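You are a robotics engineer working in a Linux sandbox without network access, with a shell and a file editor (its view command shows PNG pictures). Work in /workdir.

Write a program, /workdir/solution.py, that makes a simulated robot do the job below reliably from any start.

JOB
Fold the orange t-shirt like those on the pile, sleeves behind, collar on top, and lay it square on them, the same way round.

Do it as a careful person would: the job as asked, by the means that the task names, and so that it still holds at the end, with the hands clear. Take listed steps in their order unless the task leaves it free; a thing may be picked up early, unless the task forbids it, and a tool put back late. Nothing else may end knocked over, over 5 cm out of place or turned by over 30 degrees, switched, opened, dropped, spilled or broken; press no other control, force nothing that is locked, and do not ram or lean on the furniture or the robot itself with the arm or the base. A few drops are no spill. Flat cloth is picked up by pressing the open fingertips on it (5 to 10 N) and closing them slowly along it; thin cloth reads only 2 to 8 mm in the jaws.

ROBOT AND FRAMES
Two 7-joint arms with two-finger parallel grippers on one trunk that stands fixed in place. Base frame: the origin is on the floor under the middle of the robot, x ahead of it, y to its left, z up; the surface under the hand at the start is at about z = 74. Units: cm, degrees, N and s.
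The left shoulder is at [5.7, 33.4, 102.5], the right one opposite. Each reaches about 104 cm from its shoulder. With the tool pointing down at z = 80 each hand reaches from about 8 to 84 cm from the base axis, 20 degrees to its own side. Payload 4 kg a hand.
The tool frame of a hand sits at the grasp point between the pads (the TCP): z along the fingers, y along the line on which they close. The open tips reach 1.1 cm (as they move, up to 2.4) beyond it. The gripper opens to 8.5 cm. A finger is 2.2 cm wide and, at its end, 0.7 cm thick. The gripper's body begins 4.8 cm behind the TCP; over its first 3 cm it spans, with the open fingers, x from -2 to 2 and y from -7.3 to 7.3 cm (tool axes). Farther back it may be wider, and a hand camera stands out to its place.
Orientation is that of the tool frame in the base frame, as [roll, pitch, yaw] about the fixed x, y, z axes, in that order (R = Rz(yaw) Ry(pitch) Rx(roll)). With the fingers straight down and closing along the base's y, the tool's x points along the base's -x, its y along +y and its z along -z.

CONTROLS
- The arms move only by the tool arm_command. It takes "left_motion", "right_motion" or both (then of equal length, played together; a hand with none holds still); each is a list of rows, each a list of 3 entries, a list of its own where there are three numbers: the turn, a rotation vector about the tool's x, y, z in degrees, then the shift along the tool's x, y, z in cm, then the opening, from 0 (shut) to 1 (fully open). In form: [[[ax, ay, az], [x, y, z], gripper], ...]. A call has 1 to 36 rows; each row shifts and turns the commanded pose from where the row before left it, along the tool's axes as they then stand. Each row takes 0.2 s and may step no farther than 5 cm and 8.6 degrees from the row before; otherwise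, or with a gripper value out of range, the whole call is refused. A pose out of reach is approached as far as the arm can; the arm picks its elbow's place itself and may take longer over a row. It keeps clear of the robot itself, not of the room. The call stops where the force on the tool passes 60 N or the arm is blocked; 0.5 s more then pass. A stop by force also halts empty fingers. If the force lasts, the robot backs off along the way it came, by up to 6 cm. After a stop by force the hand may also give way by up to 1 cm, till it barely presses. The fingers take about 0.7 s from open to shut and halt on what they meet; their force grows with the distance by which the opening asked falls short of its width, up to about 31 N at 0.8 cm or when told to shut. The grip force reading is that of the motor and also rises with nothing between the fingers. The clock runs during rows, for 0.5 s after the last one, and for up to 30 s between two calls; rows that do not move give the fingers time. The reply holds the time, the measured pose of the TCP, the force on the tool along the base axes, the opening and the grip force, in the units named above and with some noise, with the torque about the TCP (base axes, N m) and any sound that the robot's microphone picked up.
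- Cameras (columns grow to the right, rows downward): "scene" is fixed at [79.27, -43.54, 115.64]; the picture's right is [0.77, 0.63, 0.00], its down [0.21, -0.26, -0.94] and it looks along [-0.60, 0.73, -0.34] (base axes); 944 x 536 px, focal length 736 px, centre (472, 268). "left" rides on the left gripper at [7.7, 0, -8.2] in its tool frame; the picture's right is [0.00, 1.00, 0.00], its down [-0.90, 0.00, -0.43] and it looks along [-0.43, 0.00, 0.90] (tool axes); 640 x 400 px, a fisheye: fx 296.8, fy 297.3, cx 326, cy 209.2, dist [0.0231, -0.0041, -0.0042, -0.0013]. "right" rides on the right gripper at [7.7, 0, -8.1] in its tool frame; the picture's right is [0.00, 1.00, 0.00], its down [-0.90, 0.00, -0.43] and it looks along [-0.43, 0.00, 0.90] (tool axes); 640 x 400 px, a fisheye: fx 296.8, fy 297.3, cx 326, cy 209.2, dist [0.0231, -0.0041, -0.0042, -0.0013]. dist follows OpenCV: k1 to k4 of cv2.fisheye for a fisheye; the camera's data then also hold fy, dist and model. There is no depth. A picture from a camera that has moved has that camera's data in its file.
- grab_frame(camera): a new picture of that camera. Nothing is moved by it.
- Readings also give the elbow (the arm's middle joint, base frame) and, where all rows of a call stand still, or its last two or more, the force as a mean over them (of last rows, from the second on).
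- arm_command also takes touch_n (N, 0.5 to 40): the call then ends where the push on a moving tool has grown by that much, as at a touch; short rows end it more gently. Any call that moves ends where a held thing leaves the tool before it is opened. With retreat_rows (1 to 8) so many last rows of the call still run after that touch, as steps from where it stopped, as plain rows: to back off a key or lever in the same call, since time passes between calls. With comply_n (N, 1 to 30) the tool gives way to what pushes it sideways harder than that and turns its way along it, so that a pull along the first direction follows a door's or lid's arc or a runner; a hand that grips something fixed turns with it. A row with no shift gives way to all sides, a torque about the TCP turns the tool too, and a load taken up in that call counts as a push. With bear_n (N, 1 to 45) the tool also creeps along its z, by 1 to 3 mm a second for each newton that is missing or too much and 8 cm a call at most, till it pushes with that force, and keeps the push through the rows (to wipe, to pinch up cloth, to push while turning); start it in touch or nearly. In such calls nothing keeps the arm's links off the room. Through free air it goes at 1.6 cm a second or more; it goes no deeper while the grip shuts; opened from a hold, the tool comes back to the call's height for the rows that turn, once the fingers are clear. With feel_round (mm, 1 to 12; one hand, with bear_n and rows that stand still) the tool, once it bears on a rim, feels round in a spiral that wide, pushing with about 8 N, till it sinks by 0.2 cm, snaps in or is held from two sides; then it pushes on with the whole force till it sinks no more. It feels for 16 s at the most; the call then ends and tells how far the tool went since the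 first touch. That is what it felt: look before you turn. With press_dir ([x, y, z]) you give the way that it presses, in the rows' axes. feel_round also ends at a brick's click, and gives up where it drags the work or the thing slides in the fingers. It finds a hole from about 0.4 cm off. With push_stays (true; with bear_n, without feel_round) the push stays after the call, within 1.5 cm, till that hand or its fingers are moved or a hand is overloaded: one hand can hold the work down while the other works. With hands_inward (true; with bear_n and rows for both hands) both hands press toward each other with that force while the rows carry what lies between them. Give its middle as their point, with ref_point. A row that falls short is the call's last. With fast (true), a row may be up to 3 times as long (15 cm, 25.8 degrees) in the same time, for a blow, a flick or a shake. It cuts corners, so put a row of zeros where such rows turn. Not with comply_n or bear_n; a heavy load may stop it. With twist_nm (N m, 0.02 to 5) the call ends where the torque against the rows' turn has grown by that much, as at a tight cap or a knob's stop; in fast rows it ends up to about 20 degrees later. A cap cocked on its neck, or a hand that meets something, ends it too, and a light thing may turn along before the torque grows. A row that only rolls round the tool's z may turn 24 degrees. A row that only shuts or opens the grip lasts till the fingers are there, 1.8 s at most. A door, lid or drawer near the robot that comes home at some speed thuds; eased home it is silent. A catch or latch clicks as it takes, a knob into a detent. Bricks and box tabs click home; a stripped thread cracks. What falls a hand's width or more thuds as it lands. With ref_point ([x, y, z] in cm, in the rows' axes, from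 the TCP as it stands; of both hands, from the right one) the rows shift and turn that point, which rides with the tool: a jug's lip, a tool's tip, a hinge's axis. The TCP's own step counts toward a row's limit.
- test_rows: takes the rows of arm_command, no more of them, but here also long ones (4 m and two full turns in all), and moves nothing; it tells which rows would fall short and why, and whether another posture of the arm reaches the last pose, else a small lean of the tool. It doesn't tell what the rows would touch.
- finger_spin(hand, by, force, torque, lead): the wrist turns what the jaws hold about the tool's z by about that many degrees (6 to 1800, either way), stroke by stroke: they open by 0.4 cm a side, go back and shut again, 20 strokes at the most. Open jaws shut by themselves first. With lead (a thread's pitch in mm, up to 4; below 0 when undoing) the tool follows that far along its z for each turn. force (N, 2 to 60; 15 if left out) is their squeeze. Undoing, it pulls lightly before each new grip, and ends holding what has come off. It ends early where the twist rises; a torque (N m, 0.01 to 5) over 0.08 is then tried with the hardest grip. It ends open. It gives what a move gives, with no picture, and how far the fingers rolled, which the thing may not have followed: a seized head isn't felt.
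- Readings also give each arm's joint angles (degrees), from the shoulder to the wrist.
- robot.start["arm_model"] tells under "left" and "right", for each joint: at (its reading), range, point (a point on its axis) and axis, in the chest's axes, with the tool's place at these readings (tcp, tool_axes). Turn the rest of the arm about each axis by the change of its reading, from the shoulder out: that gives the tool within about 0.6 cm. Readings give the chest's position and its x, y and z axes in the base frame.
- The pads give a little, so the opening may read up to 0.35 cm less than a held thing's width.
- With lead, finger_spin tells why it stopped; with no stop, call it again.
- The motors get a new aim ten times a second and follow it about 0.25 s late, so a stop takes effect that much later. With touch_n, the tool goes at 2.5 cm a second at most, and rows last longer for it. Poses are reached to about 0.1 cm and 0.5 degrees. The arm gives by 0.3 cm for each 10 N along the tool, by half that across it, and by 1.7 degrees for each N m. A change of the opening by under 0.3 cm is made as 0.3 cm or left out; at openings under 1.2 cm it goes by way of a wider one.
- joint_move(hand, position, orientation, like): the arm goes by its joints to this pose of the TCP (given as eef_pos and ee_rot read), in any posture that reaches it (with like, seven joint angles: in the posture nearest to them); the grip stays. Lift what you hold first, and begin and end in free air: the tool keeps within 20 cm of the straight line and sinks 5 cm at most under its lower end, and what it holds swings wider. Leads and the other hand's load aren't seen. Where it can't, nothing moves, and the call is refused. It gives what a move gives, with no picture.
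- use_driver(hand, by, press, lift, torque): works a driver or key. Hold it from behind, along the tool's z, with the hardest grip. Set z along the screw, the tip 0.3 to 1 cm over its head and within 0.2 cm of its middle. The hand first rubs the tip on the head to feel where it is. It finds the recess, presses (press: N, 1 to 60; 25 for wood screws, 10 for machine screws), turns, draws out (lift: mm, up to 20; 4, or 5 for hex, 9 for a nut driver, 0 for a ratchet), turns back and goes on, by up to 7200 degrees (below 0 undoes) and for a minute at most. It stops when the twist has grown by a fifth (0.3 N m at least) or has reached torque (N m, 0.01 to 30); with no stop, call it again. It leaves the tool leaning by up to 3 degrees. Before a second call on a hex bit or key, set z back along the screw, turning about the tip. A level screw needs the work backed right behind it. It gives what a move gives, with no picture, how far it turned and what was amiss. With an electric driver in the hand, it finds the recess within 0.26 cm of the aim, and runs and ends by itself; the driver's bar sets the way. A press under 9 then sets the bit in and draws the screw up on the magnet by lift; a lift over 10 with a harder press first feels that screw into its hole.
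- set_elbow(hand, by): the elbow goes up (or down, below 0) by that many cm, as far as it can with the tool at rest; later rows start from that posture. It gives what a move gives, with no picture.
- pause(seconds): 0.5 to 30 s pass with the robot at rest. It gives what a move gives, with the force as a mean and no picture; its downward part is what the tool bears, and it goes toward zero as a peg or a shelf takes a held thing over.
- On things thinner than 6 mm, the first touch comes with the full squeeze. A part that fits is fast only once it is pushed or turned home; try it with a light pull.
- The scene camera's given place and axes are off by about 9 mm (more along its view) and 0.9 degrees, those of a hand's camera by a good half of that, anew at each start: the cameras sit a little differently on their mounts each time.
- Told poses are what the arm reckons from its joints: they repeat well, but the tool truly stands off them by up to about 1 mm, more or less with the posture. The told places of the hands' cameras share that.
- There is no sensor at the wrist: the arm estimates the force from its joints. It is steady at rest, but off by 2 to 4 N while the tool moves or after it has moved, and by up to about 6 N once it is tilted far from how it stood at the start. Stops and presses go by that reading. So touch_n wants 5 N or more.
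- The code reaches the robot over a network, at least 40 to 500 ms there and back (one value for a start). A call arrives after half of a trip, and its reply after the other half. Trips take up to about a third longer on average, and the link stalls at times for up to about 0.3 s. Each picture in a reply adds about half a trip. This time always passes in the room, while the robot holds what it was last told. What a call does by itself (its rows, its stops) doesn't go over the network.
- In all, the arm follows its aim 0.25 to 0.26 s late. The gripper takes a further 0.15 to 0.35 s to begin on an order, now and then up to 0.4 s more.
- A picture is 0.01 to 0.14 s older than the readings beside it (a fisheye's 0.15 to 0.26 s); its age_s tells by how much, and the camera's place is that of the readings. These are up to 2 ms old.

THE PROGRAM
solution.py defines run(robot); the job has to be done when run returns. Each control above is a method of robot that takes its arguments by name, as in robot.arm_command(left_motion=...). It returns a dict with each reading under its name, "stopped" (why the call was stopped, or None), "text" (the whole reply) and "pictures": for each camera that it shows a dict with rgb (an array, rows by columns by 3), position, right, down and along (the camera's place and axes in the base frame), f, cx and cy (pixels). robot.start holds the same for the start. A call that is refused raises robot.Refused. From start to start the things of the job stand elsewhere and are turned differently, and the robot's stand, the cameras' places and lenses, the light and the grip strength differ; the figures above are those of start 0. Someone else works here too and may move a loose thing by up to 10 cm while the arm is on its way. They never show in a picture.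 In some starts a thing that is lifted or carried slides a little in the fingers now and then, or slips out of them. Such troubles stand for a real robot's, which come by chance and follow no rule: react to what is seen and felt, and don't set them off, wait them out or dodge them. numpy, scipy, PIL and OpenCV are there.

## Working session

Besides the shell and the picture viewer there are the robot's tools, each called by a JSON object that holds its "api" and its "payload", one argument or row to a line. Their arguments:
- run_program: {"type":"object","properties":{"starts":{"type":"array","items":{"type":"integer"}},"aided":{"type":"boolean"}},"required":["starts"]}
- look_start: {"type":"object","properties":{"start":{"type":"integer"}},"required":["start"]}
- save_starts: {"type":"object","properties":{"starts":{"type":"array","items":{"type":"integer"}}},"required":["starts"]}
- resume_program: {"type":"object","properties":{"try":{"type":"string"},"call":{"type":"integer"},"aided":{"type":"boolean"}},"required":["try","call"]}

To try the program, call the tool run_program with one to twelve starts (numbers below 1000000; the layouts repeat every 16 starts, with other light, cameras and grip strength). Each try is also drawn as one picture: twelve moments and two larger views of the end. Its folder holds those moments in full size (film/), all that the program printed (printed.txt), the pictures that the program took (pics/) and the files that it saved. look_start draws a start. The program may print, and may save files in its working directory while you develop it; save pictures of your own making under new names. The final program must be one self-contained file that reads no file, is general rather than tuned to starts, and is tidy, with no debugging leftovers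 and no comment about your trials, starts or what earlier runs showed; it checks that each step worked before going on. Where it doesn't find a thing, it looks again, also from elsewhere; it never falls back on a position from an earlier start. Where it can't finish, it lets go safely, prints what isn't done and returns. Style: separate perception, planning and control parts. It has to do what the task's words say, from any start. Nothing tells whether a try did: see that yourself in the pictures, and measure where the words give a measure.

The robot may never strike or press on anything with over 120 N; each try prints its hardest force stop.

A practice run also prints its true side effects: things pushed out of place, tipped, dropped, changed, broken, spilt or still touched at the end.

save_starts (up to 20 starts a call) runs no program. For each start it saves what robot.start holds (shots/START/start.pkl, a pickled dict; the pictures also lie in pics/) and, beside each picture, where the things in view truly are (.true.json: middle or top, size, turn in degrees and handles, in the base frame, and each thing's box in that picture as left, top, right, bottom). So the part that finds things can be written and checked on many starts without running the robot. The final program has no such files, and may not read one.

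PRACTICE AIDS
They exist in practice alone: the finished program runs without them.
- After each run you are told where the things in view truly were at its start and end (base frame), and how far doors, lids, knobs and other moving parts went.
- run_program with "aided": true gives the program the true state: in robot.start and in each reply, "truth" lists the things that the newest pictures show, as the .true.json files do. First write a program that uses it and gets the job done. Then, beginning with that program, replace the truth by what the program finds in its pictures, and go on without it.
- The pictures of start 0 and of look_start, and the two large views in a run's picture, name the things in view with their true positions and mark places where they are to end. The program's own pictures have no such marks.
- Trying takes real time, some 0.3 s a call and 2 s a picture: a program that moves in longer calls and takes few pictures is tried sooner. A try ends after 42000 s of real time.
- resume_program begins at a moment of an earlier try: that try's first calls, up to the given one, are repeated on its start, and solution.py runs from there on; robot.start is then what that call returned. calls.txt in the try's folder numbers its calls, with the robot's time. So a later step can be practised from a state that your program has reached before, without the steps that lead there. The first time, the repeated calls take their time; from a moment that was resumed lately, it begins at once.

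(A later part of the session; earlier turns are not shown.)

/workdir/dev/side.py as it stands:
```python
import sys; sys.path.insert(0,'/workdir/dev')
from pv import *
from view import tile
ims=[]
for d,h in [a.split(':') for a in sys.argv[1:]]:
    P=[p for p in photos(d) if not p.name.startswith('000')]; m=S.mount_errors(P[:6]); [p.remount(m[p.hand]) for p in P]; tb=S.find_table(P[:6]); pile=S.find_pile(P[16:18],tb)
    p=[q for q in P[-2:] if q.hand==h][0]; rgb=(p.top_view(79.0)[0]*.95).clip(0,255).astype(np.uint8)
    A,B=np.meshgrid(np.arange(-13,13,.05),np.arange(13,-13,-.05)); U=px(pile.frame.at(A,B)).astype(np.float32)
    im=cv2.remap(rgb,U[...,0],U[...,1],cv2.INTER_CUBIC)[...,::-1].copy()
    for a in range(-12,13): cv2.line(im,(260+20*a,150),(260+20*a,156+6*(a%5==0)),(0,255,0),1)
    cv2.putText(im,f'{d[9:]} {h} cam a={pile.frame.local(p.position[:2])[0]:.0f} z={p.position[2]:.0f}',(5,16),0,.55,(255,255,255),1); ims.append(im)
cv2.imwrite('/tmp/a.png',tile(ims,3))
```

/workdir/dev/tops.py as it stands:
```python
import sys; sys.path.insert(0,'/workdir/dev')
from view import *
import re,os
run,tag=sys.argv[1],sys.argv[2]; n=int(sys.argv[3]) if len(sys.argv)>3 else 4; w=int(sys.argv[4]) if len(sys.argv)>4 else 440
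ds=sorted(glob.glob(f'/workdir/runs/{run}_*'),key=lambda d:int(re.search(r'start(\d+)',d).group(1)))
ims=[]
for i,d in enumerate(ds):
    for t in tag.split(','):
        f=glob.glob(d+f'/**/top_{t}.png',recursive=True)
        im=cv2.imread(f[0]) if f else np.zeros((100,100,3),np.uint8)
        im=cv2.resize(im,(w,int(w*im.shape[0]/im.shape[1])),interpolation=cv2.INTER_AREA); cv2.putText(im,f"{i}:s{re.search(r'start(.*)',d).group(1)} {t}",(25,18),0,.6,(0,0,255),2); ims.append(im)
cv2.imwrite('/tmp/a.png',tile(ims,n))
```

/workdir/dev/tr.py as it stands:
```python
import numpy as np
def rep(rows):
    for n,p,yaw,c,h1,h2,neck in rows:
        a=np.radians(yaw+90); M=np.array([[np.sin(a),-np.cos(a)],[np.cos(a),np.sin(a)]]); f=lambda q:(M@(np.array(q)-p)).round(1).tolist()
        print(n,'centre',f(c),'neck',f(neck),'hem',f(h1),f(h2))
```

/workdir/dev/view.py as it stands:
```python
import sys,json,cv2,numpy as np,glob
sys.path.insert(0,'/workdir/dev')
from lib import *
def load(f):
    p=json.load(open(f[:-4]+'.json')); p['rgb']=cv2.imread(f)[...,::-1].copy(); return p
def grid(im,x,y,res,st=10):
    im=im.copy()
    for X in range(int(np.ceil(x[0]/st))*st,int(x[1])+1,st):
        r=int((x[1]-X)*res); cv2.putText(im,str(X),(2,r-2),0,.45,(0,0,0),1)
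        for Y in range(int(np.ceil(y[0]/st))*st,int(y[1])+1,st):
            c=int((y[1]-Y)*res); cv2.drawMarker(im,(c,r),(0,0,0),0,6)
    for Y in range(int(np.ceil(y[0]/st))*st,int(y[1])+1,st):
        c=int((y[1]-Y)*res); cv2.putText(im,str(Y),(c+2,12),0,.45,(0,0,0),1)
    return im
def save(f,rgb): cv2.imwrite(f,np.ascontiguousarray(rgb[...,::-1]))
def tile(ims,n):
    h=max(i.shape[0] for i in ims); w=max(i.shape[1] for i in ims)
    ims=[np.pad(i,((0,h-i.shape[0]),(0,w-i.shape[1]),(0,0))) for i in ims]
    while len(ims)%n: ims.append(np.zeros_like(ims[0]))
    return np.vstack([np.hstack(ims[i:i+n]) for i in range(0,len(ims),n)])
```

View /tmp/a.png

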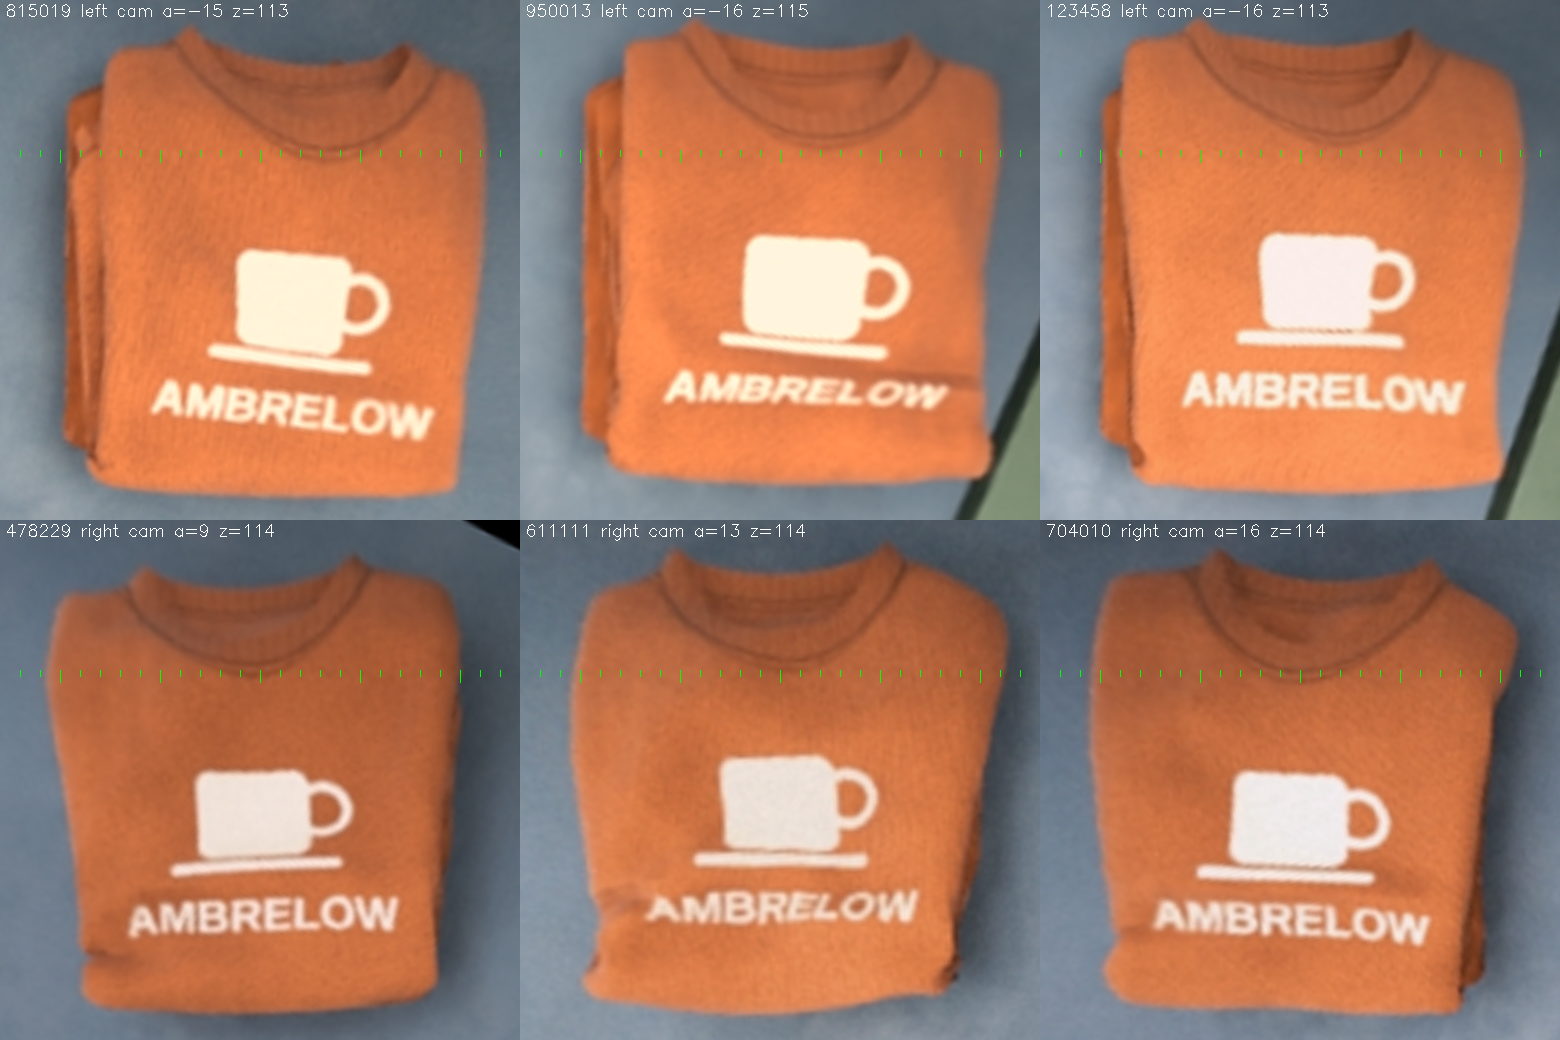

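{"api": "run_program", "payload": {
  "starts": [140001,222216,318012,444414,505007,560009,640002,720011,777777,830008,888812,999999]
}}

```text
start 140001: the program ran to its end; ended at 186 s after 77 calls; force stops 0; side effects: none; picture: runs/045_start140001/film.png
truly, at the start (base frame, cm): orange t-shirt middle [39.8, -3.8, 74.9], its own corners (two of the hem, then the upper outer ends) [[42.8, -2.6, 74.8], [51.2, 4.5, 75.5], [45.8, -27.0, 74.1], [50.5, 1.9, 74.8]], the middle of its top edge [52.5, -2.0, 74.2], 46% lying open; o letter block middle [45.8, -38.0, 77.1], turned -109.0 degrees; h letter block middle [53.6, -38.0, 77.1], turned -99.0 degrees; w letter block middle [38.0, -38.0, 77.1], turned -88.0 degrees; r letter block middle [45.8, -45.5, 77.1], turned 83.0 degrees; e letter block middle [53.6, -45.5, 77.1], turned -95.0 degrees; p letter block middle [38.0, -45.5, 77.1], turned -75.0 degrees; r letter block middle [45.8, -53.0, 77.1], turned -82.0 degrees; e letter block middle [53.6, -53.0, 77.1], turned -83.0 degrees; folded orange t-shirt middle [72.0, -5.2, 77.1], turned -106.0 degrees; e letter block middle [38.0, -53.0, 77.1], turned 96.0 degrees; stepped sign base middle [64.0, -53.0, 78.1], turned -90.0 degrees; folded orange t-shirt middle [73.0, -5.1, 75.0], turned -108.0 degrees
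truly, at the end (base frame, cm): orange t-shirt middle [71.1, -4.7, 79.4], its own corners (two of the hem, then the upper outer ends) [[81.3, -3.7, 78.7], [78.3, -15.5, 78.6], [76.4, -1.9, 80.0], [73.2, -9.3, 78.6]], the middle of its top edge [82.2, -7.3, 78.3], 28% lying open; h letter block middle [53.6, -38.0, 77.1], turned -99.0 degrees; folded orange t-shirt middle [73.0, -5.1, 75.0], turned -108.0 degrees; o letter block middle [45.8, -38.0, 77.1], turned -109.0 degrees; e letter block middle [53.6, -45.5, 77.1], turned -95.0 degrees; w letter block middle [38.0, -38.0, 77.1], turned -88.0 degrees; r letter block middle [45.8, -45.5, 77.1], turned 83.0 degrees; p letter block middle [38.0, -45.5, 77.1], turned -75.0 degrees; e letter block middle [53.6, -53.0, 77.1], turned -83.0 degrees; stepped sign base middle [64.0, -53.0, 78.1], turned -90.0 degrees
The shirt lies folded on the pile.

start 222216: the program ran to its end; ended at 177 s after 77 calls; force stops 0; side effects: none; picture: runs/045_start222216/film.png
truly, at the start (base frame, cm): orange t-shirt middle [34.2, 5.9, 74.9], its own corners (two of the hem, then the upper outer ends) [[37.1, 7.5, 74.8], [44.7, 15.3, 75.5], [42.4, -16.5, 74.1], [44.3, 12.7, 74.8]], the middle of its top edge [46.6, 9.0, 74.2], 46% lying open; o letter block middle [40.8, -38.0, 77.1], turned -109.0 degrees; h letter block middle [48.6, -38.0, 77.1], turned -99.0 degrees; w letter block middle [33.0, -38.0, 77.1], turned -88.0 degrees; folded orange t-shirt middle [68.3, -3.5, 77.1], turned -87.0 degrees; r letter block middle [40.8, -45.5, 77.1], turned 83.0 degrees; e letter block middle [48.6, -45.5, 77.1], turned -95.0 degrees; folded orange t-shirt middle [69.4, -2.9, 75.0], turned -89.0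 degrees; p letter block middle [33.0, -45.5, 77.1], turned -75.0 degrees; yellow bar towel middle [65.6, 50.1, 74.4], its own corners [[60.9, 68.7, 74.1], [68.0, 55.1, 74.3], [67.6, 42.0, 74.3], [60.7, 62.0, 74.2]], 44% lying open
truly, at the end (base frame, cm): orange t-shirt middle [65.8, -3.8, 79.5], its own corners (two of the hem, then the upper outer ends) [[74.5, 1.1, 79.2], [75.8, -7.1, 79.3], [69.7, 0.5, 80.2], [69.1, -8.2, 79.1]], the middle of its top edge [77.2, -4.3, 78.3], 27% lying open; folded orange t-shirt middle [68.3, -3.5, 77.1], turned -87.0 degrees; h letter block middle [48.6, -38.0, 77.1], turned -99.0 degrees; folded orange t-shirt middle [69.4, -2.9, 75.0], turned -89.0 degrees; o letter block middle [40.8, -38.0, 77.1], turned -109.0 degrees; e letter block middle [48.6, -45.5, 77.1], turned -95.0 degrees; w letter block middle [33.0, -38.0, 77.1], turned -88.0 degrees; r letter block middle [40.8, -45.5, 77.1], turned 83.0 degrees; p letter block middle [33.0, -45.5, 77.1], turned -75.0 degrees
The shirt lies folded on the pile.

start 318012: the program ran to its end; ended at 201 s after 77 calls; force stops 0; side effects: none; picture: runs/045_start318012/film.png
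truly, at the start (base frame, cm): orange t-shirt middle [33.4, 13.5, 74.9], its own corners (two of the hem, then the upper outer ends) [[36.2, 15.1, 74.8], [43.8, 23.0, 75.5], [41.8, -8.9, 74.1], [43.4, 20.3, 74.8]], the middle of its top edge [45.7, 16.7, 74.2], 46% lying open; folded orange t-shirt middle [68.6, -2.1, 77.1], turned -88.0 degrees; h letter block middle [48.6, -28.0, 77.1], turned -99.0 degrees; o letter block middle [40.8, -28.0, 77.1], turned -109.0 degrees; folded orange t-shirt middle [69.6, -1.6, 75.0], turned -90.0 degrees; w letter block middle [33.0, -28.0, 77.1], turned -88.0 degrees; yellow bar towel middle [65.6, 60.0, 74.4], its own corners [[60.9, 78.7, 74.1], [68.0, 65.0, 74.3], [67.6, 51.9, 74.3], [60.7, 72.0, 74.2]], 44% lying open; e letter block middle [48.6, -35.5, 77.1], turned -95.0 degrees; r letter block middle [40.8, -35.5, 77.1], turned 83.0 degrees; p letter block middle [33.0, -35.5, 77.1], turned -75.0 degrees
truly, at the end (base frame, cm): orange t-shirt middle [67.5, -1.7, 79.5], its own corners (two of the hem, then the upper outer ends) [[74.5, 6.2, 78.8], [74.5, -7.0, 79.7], [72.3, 2.6, 80.0], [71.4, -5.0, 79.0]], the middle of its top edge [80.2, -1.5, 78.2], 30% lying open; h letter block middle [48.6, -28.0, 77.1], turned -99.0 degrees; o letter block middle [40.8, -28.0, 77.1], turned -109.0 degrees; folded orange t-shirt middle [68.6, -2.1, 77.1], turned -88.0 degrees; e letter block middle [48.6, -35.5, 77.1], turned -95.0 degrees; folded orange t-shirt middle [69.6, -1.6, 75.0], turned -90.0 degrees; r letter block middle [40.8, -35.5, 77.1], turned 83.0 degrees; w letter block middle [33.0, -28.0, 77.1], turned -88.0 degrees; stepped sign base middle [59.0, -43.0, 78.1], turned -90.0 degrees; e letter block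 middle [48.6, -43.0, 77.1], turned -83.0 degrees; p letter block middle [33.0, -35.5, 77.1], turned -75.0 degrees; r letter block middle [40.8, -43.0, 77.1], turned -82.0 degrees; e letter block middle [33.0, -43.0, 77.1], turned 95.0 degrees; leaflet middle [80.9, -43.0, 87.3], turned -90.0 degrees; t letter block middle [48.6, -50.5, 77.1], turned -92.0 degrees
The shirt lies folded on the pile.

start 444414: the program ran to its end; ended at 198 s after 77 calls; force stops 0; side effects: none; picture: runs/045_start444414/film.png
truly, at the start (base frame, cm): orange t-shirt middle [39.2, 2.9, 74.9], its own corners (two of the hem, then the upper outer ends) [[42.0, 4.6, 74.8], [49.2, 12.9, 75.6], [48.5, -19.1, 74.1], [48.9, 10.2, 74.8]], the middle of its top edge [51.4, 6.6, 74.2], 46% lying open; h letter block middle [53.6, -38.0, 77.1], turned -99.0 degrees; o letter block middle [45.8, -38.0, 77.1], turned -109.0 degrees; w letter block middle [38.0, -38.0, 77.1], turned -88.0 degrees; folded orange t-shirt middle [72.4, -7.5, 77.1], turned -114.0 degrees; e letter block middle [53.6, -45.5, 77.1], turned -95.0 degrees; r letter block middle [45.8, -45.5, 77.1], turned 83.0 degrees; folded orange t-shirt middle [73.3, -7.0, 75.0], turned -117.0 degrees; p letter block middle [38.0, -45.5, 77.1], turned -75.0 degrees; e letter block middle [53.6, -53.0, 77.1], turned -83.0 degrees; r letter block middle [45.8, -53.0, 77.1], turned -82.0 degrees; yellow bar towel middle [70.6, 50.0, 74.4], its own corners [[65.9, 68.7, 74.1], [73.0, 55.0, 74.3], [72.6, 41.9, 74.3], [65.7, 62.0, 74.2]], 44% lying open; stepped sign base middle [64.0, -53.0, 78.1], turned -90.0 degrees
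truly, at the end (base frame, cm): orange t-shirt middle [70.9, -6.5, 79.6], its own corners (two of the hem, then the upper outer ends) [[80.3, -7.2, 78.9], [76.9, -14.9, 79.0], [76.8, -4.6, 80.8], [72.1, -10.9, 79.3]], the middle of its top edge [81.7, -11.8, 78.3], 28% lying open; h letter block middle [53.6, -38.0, 77.1], turned -99.0 degrees; folded orange t-shirt middle [72.4, -7.5, 77.1], turned -114.0 degrees; o letter block middle [45.8, -38.0, 77.1], turned -109.0 degrees; folded orange t-shirt middle [73.3, -7.0, 75.0], turned -117.0 degrees; e letter block middle [53.6, -45.5, 77.1], turned -95.0 degrees; w letter block middle [38.0, -38.0, 77.1], turned -88.0 degrees; r letter block middle [45.8, -45.5, 77.1], turned 83.0 degrees; p letter block middle [38.0, -45.5, 77.1], turned -75.0 degrees; e letter block middle [53.6, -53.0, 77.1], turned -83.0 degrees; stepped sign base middle [64.0, -53.0, 78.1], turned -90.0 degrees; r letter block middle [45.8, -53.0, 77.1], turned -82.0 degrees
The shirt lies folded on the pile.

start 505007: the program ran to its end; ended at 179 s after 77 calls; force stops 0; side effects: none; picture: runs/045_start505007/film.png
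truly, at the start (base frame, cm): orange t-shirt middle [39.9, 5.6, 74.9], its own corners (two of the hem, then the upper outer ends) [[42.8, 7.1, 74.8], [50.6, 14.7, 75.5], [47.5, -17.1, 74.1], [50.1, 12.0, 74.8]], the middle of its top edge [52.3, 8.3, 74.2], 46% lying open; h letter block middle [53.6, -33.0, 77.1], turned -99.0 degrees; o letter block middle [45.8, -33.0, 77.1], turned -109.0 degrees; w letter block middle [38.0, -33.0, 77.1], turned -88.0 degrees; e letter block middle [53.6, -40.5, 77.1], turned -95.0 degrees; r letter block middle [45.8, -40.5, 77.1], turned 83.0 degrees; folded orange t-shirt middle [74.6, -7.6, 77.1], turned -96.0 degrees; p letter block middle [38.0, -40.5, 77.1], turned -75.0 degrees; folded orange t-shirt middle [75.6, -7.9, 75.0], turned -99.0 degrees; e letter block middle [53.6, -48.0, 77.1], turned -83.0 degrees; r letter block middle [45.8, -48.0, 77.1], turned -82.0 degrees; stepped sign base middle [64.0, -48.0, 78.1], turned -90.0 degrees; e letter block middle [38.0, -48.0, 77.1], turned 96.0 degrees; t letter block middle [53.6, -55.5, 77.1], turned -92.0 degrees
truly, at the end (base frame, cm): orange t-shirt middle [73.5, -7.4, 79.5], its own corners (two of the hem, then the upper outer ends) [[82.1, -4.7, 78.8], [81.0, -15.3, 79.1], [78.9, -3.8, 80.8], [76.3, -11.6, 79.7]], the middle of its top edge [85.2, -8.3, 78.3], 28% lying open; h letter block middle [53.6, -33.0, 77.1], turned -99.0 degrees; o letter block middle [45.8, -33.0, 77.1], turned -109.0 degrees; folded orange t-shirt middle [74.6, -7.6, 77.1], turned -96.0 degrees; e letter block middle [53.6, -40.5, 77.1], turned -95.0 degrees; folded orange t-shirt middle [75.6, -7.9, 75.0], turned -99.0 degrees; r letter block middle [45.8, -40.5, 77.1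], turned 83.0 degrees; w letter block middle [38.0, -33.0, 77.1], turned -88.0 degrees; stepped sign base middle [64.0, -48.0, 78.1], turned -90.0 degrees; e letter block middle [53.6, -48.0, 77.1], turned -83.0 degrees; p letter block middle [38.0, -40.5, 77.1], turned -75.0 degrees; r letter block middle [45.8, -48.0, 77.1], turned -82.0 degrees; leaflet middle [85.9, -48.0, 87.3], turned -90.0 degrees; e letter block middle [38.0, -48.0, 77.1], turned 96.0 degrees; t letter block middle [53.6, -55.5, 77.1], turned -92.0 degrees
The shirt lies folded on the pile.

start 560009: the program ran to its end; ended at 178 s after 77 calls; force stops 0; side effects: none; picture: runs/045_start560009/film.png
truly, at the start (base frame, cm): orange t-shirt middle [34.5, 4.4, 74.9], its own corners (two of the hem, then the upper outer ends) [[37.2, 6.2, 74.8], [44.1, 14.7, 75.5], [44.7, -17.3, 74.1], [43.9, 12.0, 74.8]], the middle of its top edge [46.6, 8.5, 74.2], 46% lying open; h letter block middle [48.6, -38.0, 77.1], turned -99.0 degrees; folded orange t-shirt middle [67.2, -12.7, 77.1], turned -71.0 degrees; o letter block middle [40.8, -38.0, 77.1], turned -109.0 degrees; folded orange t-shirt middle [68.1, -11.7, 75.0], turned -74.0 degrees; e letter block middle [48.6, -45.5, 77.1], turned -95.0 degrees; w letter block middle [33.0, -38.0, 77.1], turned -88.0 degrees; r letter block middle [40.8, -45.5, 77.1], turned 83.0 degrees; p letter block middle [33.0, -45.5, 77.1], turned -75.0 degrees; e letter block middle [48.6, -53.0, 77.1], turned -83.0 degrees; stepped sign base middle [59.0, -53.0, 78.1], turned -90.0 degrees; r letter block middle [40.8, -53.0, 77.1], turned -82.0 degrees; yellow bar towel middle [65.6, 50.1, 74.4], its own corners [[60.9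, 68.7, 74.1], [68.0, 55.1, 74.3], [67.6, 42.0, 74.3], [60.7, 62.0, 74.2]], 44% lying open
truly, at the end (base frame, cm): orange t-shirt middle [65.3, -13.5, 79.4], its own corners (two of the hem, then the upper outer ends) [[73.1, -6.9, 78.9], [75.7, -15.7, 79.1], [68.0, -8.1, 80.0], [69.2, -15.3, 78.8]], the middle of its top edge [76.3, -9.8, 78.3], 28% lying open; h letter block middle [48.6, -38.0, 77.1], turned -99.0 degrees; o letter block middle [40.8, -38.0, 77.1], turned -109.0 degrees; folded orange t-shirt middle [67.2, -12.7, 77.1], turned -71.0 degrees; e letter block middle [48.6, -45.5, 77.1], turned -95.0 degrees; folded orange t-shirt middle [68.1, -11.7, 75.0], turned -74.0 degrees; r letter block middle [40.8, -45.5, 77.1], turned 83.0 degrees; w letter block middle [33.0, -38.0, 77.1], turned -88.0 degrees; p letter block middle [33.0, -45.5, 77.1], turned -75.0 degrees; e letter block middle [48.6, -53.0, 77.1], turned -83.0 degrees; stepped sign base middle [59.0, -53.0, 78.1], turned -90.0 degrees; r letter block middle [40.8, -53.0, 77.1], turned -82.0 degrees; e letter block middle [33.0, -53.0, 77.1], turned 96.0 degrees; t letter block middle [48.6, -60.5, 77.1], turned -92.0 degrees; leaflet middle [80.9, -53.0, 87.3], turned -90.0 degrees
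The shirt lies folded on the pile.

start 640002: the program ran to its end; ended at 175 s after 77 calls; force stops 0; side effects: none; picture: runs/045_start640002/film.png
truly, at the start (base frame, cm): orange t-shirt middle [38.0, -4.5, 74.9], its own corners (two of the hem, then the upper outer ends) [[40.8, -2.9, 74.8], [48.5, 4.9, 75.6], [46.0, -27.0, 74.1], [48.1, 2.2, 74.8]], the middle of its top edge [50.4, -1.5, 74.2], 46% lying open; h letter block middle [53.6, -38.0, 77.1], turned -99.0 degrees; o letter block middle [45.8, -38.0, 77.1], turned -109.0 degrees; w letter block middle [38.0, -38.0, 77.1], turned -88.0 degrees; folded orange t-shirt middle [71.8, -12.0, 77.1], turned -71.0 degrees; e letter block middle [53.6, -45.5, 77.1], turned -95.0 degrees; folded orange t-shirt middle [72.6, -11.0, 75.0], turned -74.0 degrees; r letter block middle [45.8, -45.5, 77.1], turned 83.0 degrees; p letter block middle [38.0, -45.5, 77.1], turned -75.0 degrees; e letter block middle [53.6, -53.0, 77.1], turned -83.0 degrees; r letter block middle [45.8, -53.0, 77.1], turned -82.0 degrees; e letter block middle [38.0, -53.0, 77.1], turned 95.0 degrees; stepped sign base middle [64.0, -53.0, 78.1], turned -90.0 degrees
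truly, at the end (base frame, cm): orange t-shirt middle [70.7, -12.4, 79.4], its own corners (two of the hem, then the upper outer ends) [[78.2, -5.9, 79.1], [81.3, -13.1, 79.3], [72.5, -6.8, 80.3], [76.5, -14.9, 79.7]], the middle of its top edge [81.3, -9.3, 78.4], 28% lying open; h letter block middle [53.6, -38.0, 77.1], turned -99.0 degrees; o letter block middle [45.8, -38.0, 77.1], turned -109.0 degrees; folded orange t-shirt middle [71.8, -12.0, 77.1], turned -71.0 degrees; e letter block middle [53.6, -45.5, 77.1], turned -95.0 degrees; folded orange t-shirt middle [72.6, -11.0, 75.0], turned -74.0 degrees; w letter block middle [38.0, -38.0, 77.1], turned -88.0 degrees; r letter block middle [45.8, -45.5, 77.1], turned 83.0 degrees; p letter block middle [38.0, -45.5, 77.1], turned -75.0 degrees; e letter block middle [53.6, -53.0, 77.1], turned -83.0 degrees; stepped sign base middle [64.0, -53.0, 78.1], turned -90.0 degrees; r letter block middle [45.8, -53.0, 77.1], turned -82.0 degrees; e letter block middle [38.0, -53.0, 77.1], turned 95.0 degrees; t letter block middle [53.6, -60.5, 77.1], turned -92.0 degrees
The shirt lies folded on the pile.

start 720011: the program ran to its end; ended at 169 s after 77 calls; force stops 0; side effects: none; picture: runs/045_start720011/film.png
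truly, at the start (base frame, cm): orange t-shirt middle [43.4, -9.7, 74.9], its own corners (two of the hem, then the upper outer ends) [[46.3, -8.2, 74.8], [54.1, -0.6, 75.5], [51.0, -32.4, 74.1], [53.6, -3.3, 74.8]], the middle of its top edge [55.8, -7.0, 74.2], 46% lying open; w letter block middle [43.0, -48.0, 77.1], turned -88.0 degrees; o letter block middle [50.8, -48.0, 77.1], turned -109.0 degrees; h letter block middle [58.6, -48.0, 77.1], turned -99.0 degrees; folded orange t-shirt middle [76.0, -12.4, 77.1], turned -81.0 degrees; p letter block middle [43.0, -55.5, 77.1], turned -75.0 degrees; r letter block middle [50.8, -55.5, 77.1], turned 83.0 degrees; folded orange t-shirt middle [77.1, -11.3, 75.0], turned -83.0 degrees; e letter block middle [58.6, -55.5, 77.1], turned -95.0 degrees; yellow bar towel middle [75.6, 40.1, 74.4], its own corners [[70.9, 58.7, 74.1], [78.0, 45.1, 74.3], [77.6, 32.0, 74.3], [70.7, 52.0, 74.2]], 44% lying open
truly, at the end (base frame, cm): orange t-shirt middle [75.1, -12.3, 79.5], its own corners (two of the hem, then the upper outer ends) [[82.8, -6.5, 78.8], [84.5, -15.2, 79.2], [78.8, -8.0, 81.1], [78.5, -14.3, 78.9]], the middle of its top edge [86.6, -10.4, 78.3], 28% lying open; folded orange t-shirt middle [76.0, -12.4, 77.1], turned -81.0 degrees; folded orange t-shirt middle [77.1, -11.3, 75.0], turned -83.0 degrees; h letter block middle [58.6, -48.0, 77.1], turned -99.0 degrees; o letter block middle [50.8, -48.0, 77.1], turned -109.0 degrees; w letter block middle [43.0, -48.0, 77.1], turned -88.0 degrees; e letter block middle [58.6, -55.5, 77.1], turned -95.0 degrees; r letter block middle [50.8, -55.5, 77.1], turned 83.0 degrees; p letter block middle [43.0, -55.5, 77.1], turned -75.0 degrees
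The shirt lies folded on the pile.

start 777777: the program ran to its end; ended at 165 s after 77 calls; force stops 0; side effects: none; picture: runs/045_start777777/film.png
truly, at the start (base frame, cm): orange t-shirt middle [39.8, -3.8, 74.9], its own corners (two of the hem, then the upper outer ends) [[42.8, -2.6, 74.8], [51.2, 4.5, 75.5], [45.8, -27.0, 74.1], [50.5, 1.9, 74.8]], the middle of its top edge [52.5, -2.0, 74.2], 46% lying open; h letter block middle [53.6, -38.0, 77.1], turned -99.0 degrees; o letter block middle [45.8, -38.0, 77.1], turned -109.0 degrees; w letter block middle [38.0, -38.0, 77.1], turned -88.0 degrees; folded orange t-shirt middle [72.0, -5.2, 77.1], turned -106.0 degrees; e letter block middle [53.6, -45.5, 77.1], turned -95.0 degrees; folded orange t-shirt middle [73.0, -5.1, 75.0], turned -108.0 degrees; r letter block middle [45.8, -45.5, 77.1], turned 83.0 degrees; p letter block middle [38.0, -45.5, 77.1], turned -75.0 degrees; e letter block middle [53.6, -53.0, 77.1], turned -83.0 degrees; r letter block middle [45.8, -53.0, 77.1], turned -82.0 degrees; stepped sign base middle [64.0, -53.0, 78.1], turned -90.0 degrees; e letter block middle [38.0, -53.0, 77.1], turned 96.0 degrees
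truly, at the end (base frame, cm): orange t-shirt middle [70.9, -4.9, 79.5], its own corners (two of the hem, then the upper outer ends) [[80.5, -2.1, 78.4], [76.4, -11.2, 78.7], [77.1, -3.0, 80.7], [73.5, -9.1, 79.0]], the middle of its top edge [82.6, -8.5, 78.3], 29% lying open; folded orange t-shirt middle [72.0, -5.2, 77.1], turned -106.0 degrees; h letter block middle [53.6, -38.0, 77.1], turned -99.0 degrees; folded orange t-shirt middle [73.0, -5.1, 75.0], turned -108.0 degrees; o letter block middle [45.8, -38.0, 77.1], turned -109.0 degrees; e letter block middle [53.6, -45.5, 77.1], turned -95.0 degrees; w letter block middle [38.0, -38.0, 77.1], turned -88.0 degrees; r letter block middle [45.8, -45.5, 77.1], turned 83.0 degrees; p letter block middle [38.0, -45.5, 77.1], turned -75.0 degrees; e letter block middle [53.6, -53.0, 77.1], turned -83.0 degrees; stepped sign base middle [64.0, -53.0, 78.1], turned -90.0 degrees
The shirt lies folded on the pile.

start 830008: the program ran to its end; ended at 178 s after 77 calls; force stops 0; side effects: none; picture: runs/045_start830008/film.png
truly, at the start (base frame, cm): orange t-shirt middle [34.2, 5.9, 74.9], its own corners (two of the hem, then the upper outer ends) [[37.1, 7.5, 74.8], [44.7, 15.3, 75.5], [42.4, -16.5, 74.1], [44.3, 12.7, 74.8]], the middle of its top edge [46.6, 9.0, 74.2], 46% lying open; h letter block middle [48.6, -38.0, 77.1], turned -99.0 degrees; o letter block middle [40.8, -38.0, 77.1], turned -109.0 degrees; e letter block middle [48.6, -45.5, 77.1], turned -95.0 degrees; w letter block middle [33.0, -38.0, 77.1], turned -88.0 degrees; r letter block middle [40.8, -45.5, 77.1], turned 83.0 degrees; folded orange t-shirt middle [68.3, -3.5, 77.1], turned -87.0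 degrees; p letter block middle [33.0, -45.5, 77.1], turned -75.0 degrees; e letter block middle [48.6, -53.0, 77.1], turned -83.0 degrees; folded orange t-shirt middle [69.4, -2.9, 75.0], turned -89.0 degrees; r letter block middle [40.8, -53.0, 77.1], turned -82.0 degrees; stepped sign base middle [59.0, -53.0, 78.1], turned -90.0 degrees; e letter block middle [33.0, -53.0, 77.1], turned 96.0 degrees; yellow bar towel middle [65.6, 50.1, 74.4], its own corners [[60.9, 68.7, 74.1], [68.0, 55.1, 74.3], [67.6, 42.0, 74.3], [60.7, 62.0, 74.2]], 44% lying open; t letter block middle [48.6, -60.5, 77.1], turned -92.0 degrees
truly, at the end (base frame, cm): orange t-shirt middle [67.1, -3.4, 79.4], its own corners (two of the hem, then the upper outer ends) [[75.9, 0.5, 78.7], [76.0, -8.6, 78.6], [71.0, 1.4, 80.4], [70.5, -7.0, 79.7]], the middle of its top edge [78.5, -2.1, 78.3], 28% lying open; folded orange t-shirt middle [68.3, -3.5, 77.1], turned -87.0 degrees; h letter block middle [48.6, -38.0, 77.1], turned -99.0 degrees; folded orange t-shirt middle [69.4, -2.9, 75.0], turned -89.0 degrees; o letter block middle [40.8, -38.0, 77.1], turned -109.0 degrees; e letter block middle [48.6, -45.5, 77.1], turned -95.0 degrees; w letter block middle [33.0, -38.0, 77.1], turned -88.0 degrees; r letter block middle [40.8, -45.5, 77.1], turned 83.0 degrees; p letter block middle [33.0, -45.5, 77.1], turned -75.0 degrees
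The shirt lies folded on the pile.

start 888812: the program ran to its end; ended at 203 s after 77 calls; force stops 0; side effects: none; picture: runs/045_start888812/film.png
truly, at the start (base frame, cm): orange t-shirt middle [33.4, 13.5, 74.9], its own corners (two of the hem, then the upper outer ends) [[36.2, 15.1, 74.8], [43.8, 23.0, 75.5], [41.8, -8.9, 74.1], [43.4, 20.3, 74.8]], the middle of its top edge [45.7, 16.7, 74.2], 46% lying open; h letter block middle [48.6, -28.0, 77.1], turned -99.0 degrees; yellow bar towel middle [65.6, 60.1, 74.4], its own corners [[60.9, 78.7, 74.1], [68.0, 65.1, 74.3], [67.6, 52.0, 74.3], [60.7, 72.0, 74.2]], 44% lying open; o letter block middle [40.8, -28.0, 77.1], turned -109.0 degrees; folded orange t-shirt middle [68.6, -2.1, 77.1], turned -88.0 degrees; w letter block middle [33.0, -28.0, 77.1], turned -88.0 degrees; folded orange t-shirt middle [69.6, -1.6, 75.0], turned -90.0 degrees; e letter block middle [48.6, -35.5, 77.1], turned -95.0 degrees; r letter block middle [40.8, -35.5, 77.1], turned 83.0 degrees; p letter block middle [33.0, -35.5, 77.1], turned -75.0 degrees
truly, at the end (base frame, cm): orange t-shirt middle [67.0, -2.2, 79.4], its own corners (two of the hem, then the upper outer ends) [[75.5, 2.3, 78.8], [76.7, -7.2, 79.4], [71.9, 1.5, 80.2], [70.4, -6.3, 79.0]], the middle of its top edge [78.6, -1.9, 78.3], 29% lying open; h letter block middle [48.6, -28.0, 77.1], turned -99.0 degrees; o letter block middle [40.8, -28.0, 77.1], turned -109.0 degrees; folded orange t-shirt middle [68.6, -2.1, 77.1], turned -88.0 degrees; e letter block middle [48.6, -35.5, 77.1], turned -95.0 degrees; folded orange t-shirt middle [69.6, -1.6, 75.0], turned -90.0 degrees; r letter block middle [40.8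, -35.5, 77.1], turned 83.0 degrees; w letter block middle [33.0, -28.0, 77.1], turned -88.0 degrees; stepped sign base middle [59.0, -43.0, 78.1], turned -90.0 degrees; e letter block middle [48.6, -43.0, 77.1], turned -83.0 degrees; p letter block middle [33.0, -35.5, 77.1], turned -75.0 degrees; r letter block middle [40.8, -43.0, 77.1], turned -82.0 degrees; e letter block middle [33.0, -43.0, 77.1], turned 96.0 degrees; leaflet middle [80.9, -43.0, 87.3], turned -90.0 degrees; t letter block middle [48.6, -50.5, 77.1], turned -92.0 degrees
The shirt lies folded on the pile.

start 999999: the program ran to its end; ended at 164 s after 77 calls; force stops 0; side effects: none; picture: runs/045_start999999/film.png
truly, at the start (base frame, cm): orange t-shirt middle [39.9, 5.5, 74.9], its own corners (two of the hem, then the upper outer ends) [[42.8, 7.0, 74.8], [50.6, 14.7, 75.5], [47.4, -17.1, 74.1], [50.1, 12.0, 74.8]], the middle of its top edge [52.3, 8.3, 74.2], 46% lying open; h letter block middle [53.6, -33.0, 77.1], turned -99.0 degrees; o letter block middle [45.8, -33.0, 77.1], turned -109.0 degrees; w letter block middle [38.0, -33.0, 77.1], turned -88.0 degrees; e letter block middle [53.6, -40.5, 77.1], turned -95.0 degrees; r letter block middle [45.8, -40.5, 77.1], turned 83.0 degrees; folded orange t-shirt middle [74.6, -7.7, 77.1], turned -96.0 degrees; p letter block middle [38.0, -40.5, 77.1], turned -75.0 degrees; folded orange t-shirt middle [75.6, -7.9, 75.0], turned -99.0 degrees; e letter block middle [53.6, -48.0, 77.1], turned -83.0 degrees; r letter block middle [45.8, -48.0, 77.1], turned -82.0 degrees; stepped sign base middle [64.0, -48.0, 78.1], turned -90.0 degrees; e letter block middle [38.0, -48.0, 77.1], turned 95.0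 degrees
truly, at the end (base frame, cm): orange t-shirt middle [73.7, -7.5, 79.5], its own corners (two of the hem, then the upper outer ends) [[82.9, -4.5, 79.2], [81.2, -13.7, 78.7], [80.6, -5.0, 80.4], [77.0, -11.8, 79.1]], the middle of its top edge [85.4, -8.9, 78.3], 29% lying open; h letter block middle [53.6, -33.0, 77.1], turned -99.0 degrees; folded orange t-shirt middle [74.6, -7.7, 77.1], turned -96.0 degrees; o letter block middle [45.8, -33.0, 77.1], turned -109.0 degrees; e letter block middle [53.6, -40.5, 77.1], turned -95.0 degrees; folded orange t-shirt middle [75.6, -7.9, 75.0], turned -99.0 degrees; r letter block middle [45.8, -40.5, 77.1], turned 83.0 degrees; w letter block middle [38.0, -33.0, 77.1], turned -88.0 degrees; stepped sign base middle [64.0, -48.0, 78.1], turned -90.0 degrees; e letter block middle [53.6, -48.0, 77.1], turned -83.0 degrees; p letter block middle [38.0, -40.5, 77.1], turned -75.0 degrees; r letter block middle [45.8, -48.0, 77.1], turned -82.0 degrees; leaflet middle [85.9, -48.0, 87.3], turned -90.0 degrees; e letter block middle [38.0, -48.0, 77.1], turned 95.0 degrees; t letter block middle [53.6, -55.5, 77.1], turned -92.0 degrees
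The shirt lies folded on the pile.
```

```bash
cd /workdir && cmp solution.py runs/045_start999999/solution.py && echo same && python3 dev/off.py 045; python3 dev/tops.py 045 d 4 400; python3 - <<'E'
import sys; sys.path.insert(0,'dev')
from tr import rep
rep([
(140001,[72.0,-5.2],-106,[71.1,-4.7],[81.3,-3.7],[78.3,-15.5],[82.2,-7.3]),
(222216,[68.3,-3.5],-87,[65.8,-3.8],[74.5,1.1],[75.8,-7.1],[77.2,-4.3]),
(318012,[68.6,-2.1],-88,[67.5,-1.7],[74.5,6.2],[74.5,-7.0],[80.2,-1.5]),
(444414,[72.4,-7.5],-114,[70.9,-6.5],[80.3,-7.2],[76.9,-14.9],[81.7,-11.8]),
(505007,[74.6,-7.6],-96,[73.5,-7.4],[82.1,-4.7],[81.0,-15.3],[85.2,-8.3]),
(560009,[67.2,-12.7],-71,[65.3,-13.5],[73.1,-6.9],[75.7,-15.7],[76.3,-9.8]),
(640002,[71.8,-12.0],-71,[70.7,-12.4],[78.2,-5.9],[81.3,-13.1],[81.3,-9.3]),
(720011,[76.0,-12.4],-81,[75.1,-12.3],[82.8,-6.5],[84.5,-15.2],[86.6,-10.4]),
(777777,[72.0,-5.2],-106,[70.9,-4.9],[80.5,-2.1],[76.4,-11.2],[82.6,-8.5]),
(830008,[68.3,-3.5],-87,[67.1,-3.4],[75.9,0.5],[76.0,-8.6],[78.5,-2.1]),
(888812,[68.6,-2.1],-88,[67.0,-2.2],[75.5,2.3],[76.7,-7.2],[78.6,-1.9]),
(999999,[74.6,-7.7],-96,[73.7,-7.5],[82.9,-4.5],[81.2,-13.7],[85.4,-8.9]),
])
E
```

```text
same
140001 n12 L [42.9,42.9] S [-8.8,9.4,-7.4,9.4] P [0.4,18.0,21.5] F [0.1,-0.1,1.1,0.8,-0.1,2.8] miss [0.7] ok
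222216 n12 L [42.6,42.5] S [-9.4,9.0,-8.3,9.0] P [4.3,18.6,21.5] F [0.5,-1.4,-0.3,0.4,-0.2,3.0] miss [1.6] ok
318012 n12 L [42.2,42.4] S [-9.6,8.9,-8.0,8.9] P [5.0,18.4,22.0] F [-0.1,-0.2,0.4,1.0,0.6,2.9] miss [0.7] ok
444414 n12 L [42.4,42.4] S [-8.8,9.2,-7.3,9.2] P [4.7,18.1,21.7] F [0.2,-0.6,1.0,-0.5,-0.4,3.3] miss [0.9] ok
505007 n12 L [42.0,42.4] S [-9.1,9.4,-7.8,9.4] P [3.7,18.1,21.8] F [0.0,-0.3,0.3,1.0,0.2,2.8] miss [0.6] ok
560009 n12 L [42.4,42.4] S [-8.7,9.6,-7.7,9.6] P [3.7,18.2,21.8] F [0.5,-1.1,-1.9,0.5,0.2,2.9] miss [1.5] ok
640002 n12 L [42.4,42.4] S [-9.0,9.1,-8.4,9.1] P [2.2,18.6,21.3] F [0.3,-0.4,-0.7,0.4,-0.2,2.8] miss [0.6] ok
720011 n12 L [42.4,42.5] S [-8.8,9.3,-8.0,9.3] P [3.5,18.6,21.6] F [0.0,-0.1,0.4,0.4,-0.6,2.9] miss [0.5] ok
777777 n12 L [42.5,42.5] S [-9.5,8.8,-8.4,8.8] P [5.1,18.5,22.3] F [0.3,-0.2,-0.3,0.8,0.3,3.0] miss [0.8] ok
830008 n12 L [42.3,42.4] S [-8.9,9.4,-8.6,9.4] P [2.0,18.2,21.8] F [0.0,-0.2,-0.9,0.8,0.1,2.8] miss [0.6] ok
888812 n12 L [42.2,42.2] S [-9.1,9.4,-8.7,9.4] P [2.5,18.8,21.1] F [0.2,-0.6,0.2,1.4,0.4,2.7] miss [1.0] ok
999999 n12 L [41.8,42.3] S [-9.7,9.1,-7.6,9.1] P [3.6,18.1,21.7] F [0.2,-0.2,-1.4,1.1,0.2,2.8] miss [1.0] ok
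140001 centre [-0.2, -1.0] neck [-0.8, 10.4] hem [-4.0, 8.5] [8.2, 8.9]
222216 centre [0.2, -2.5] neck [1.3, 8.8] hem [-4.3, 6.4] [4.0, 7.3]
318012 centre [-0.4, -1.1] neck [-0.2, 11.6] hem [-8.1, 6.2] [5.1, 5.7]
444414 centre [-0.3, -1.8] neck [0.1, 10.2] hem [-3.5, 7.1] [4.9, 7.1]
505007 centre [-0.1, -1.1] neck [-0.4, 10.6] hem [-3.7, 7.2] [7.0, 7.2]
560009 centre [0.1, -2.1] neck [0.2, 9.5] hem [-3.6, 7.5] [5.6, 7.1]
640002 centre [0.0, -1.2] neck [0.5, 9.9] hem [-3.7, 8.0] [4.1, 8.6]
720011 centre [-0.2, -0.9] neck [-0.3, 10.8] hem [-4.8, 7.6] [4.1, 8.0]
777777 centre [0.0, -1.1] neck [0.3, 11.1] hem [-5.3, 7.3] [4.6, 5.9]
830008 centre [-0.2, -1.2] neck [-0.9, 10.3] hem [-3.6, 7.8] [5.5, 7.4]
888812 centre [0.0, -1.6] neck [0.1, 10.0] hem [-4.2, 7.0] [5.4, 7.9]
999999 centre [-0.1, -0.9] neck [0.1, 10.9] hem [-4.1, 7.9] [5.3, 7.2]
```

View /tmp/a.png

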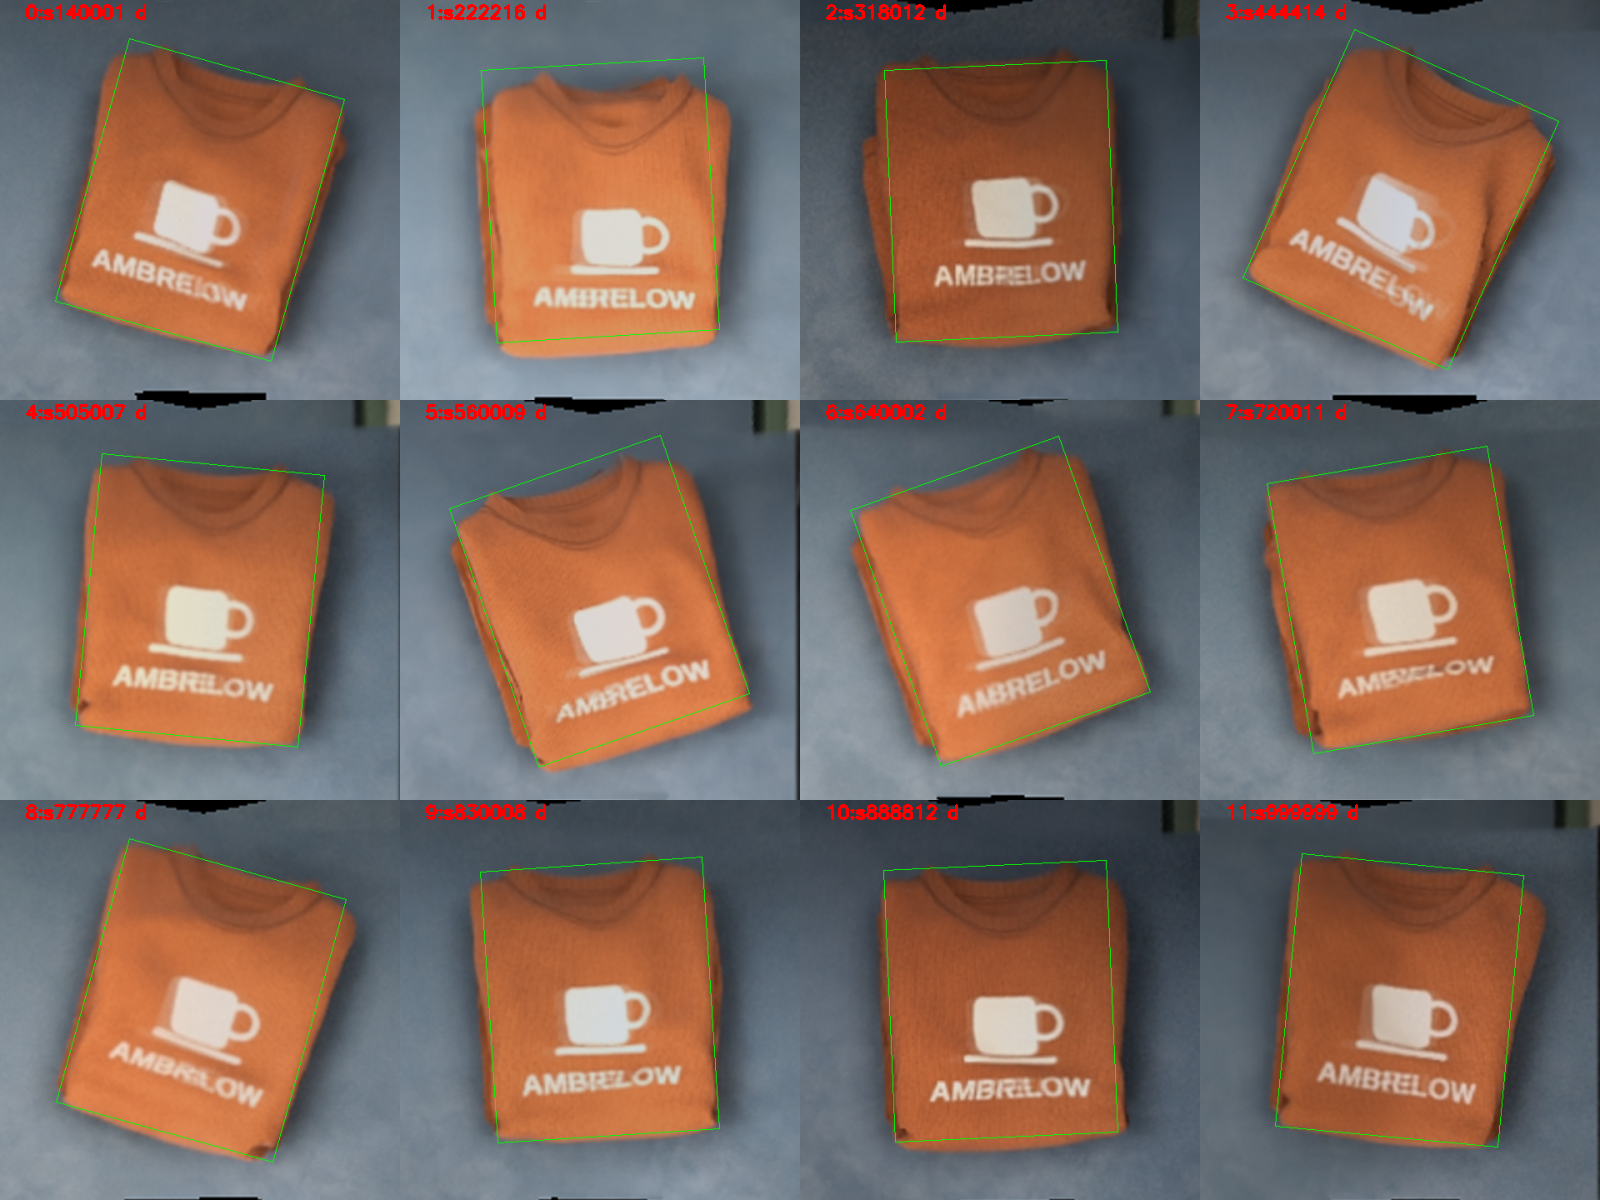

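```bash
cd /workdir && python3 dev/side.py 045_start318012:left 045_start140001:right 045_start222216:left 045_start444414:right 045_start720011:left 045_start560009:left
```

```text
(no output)
```

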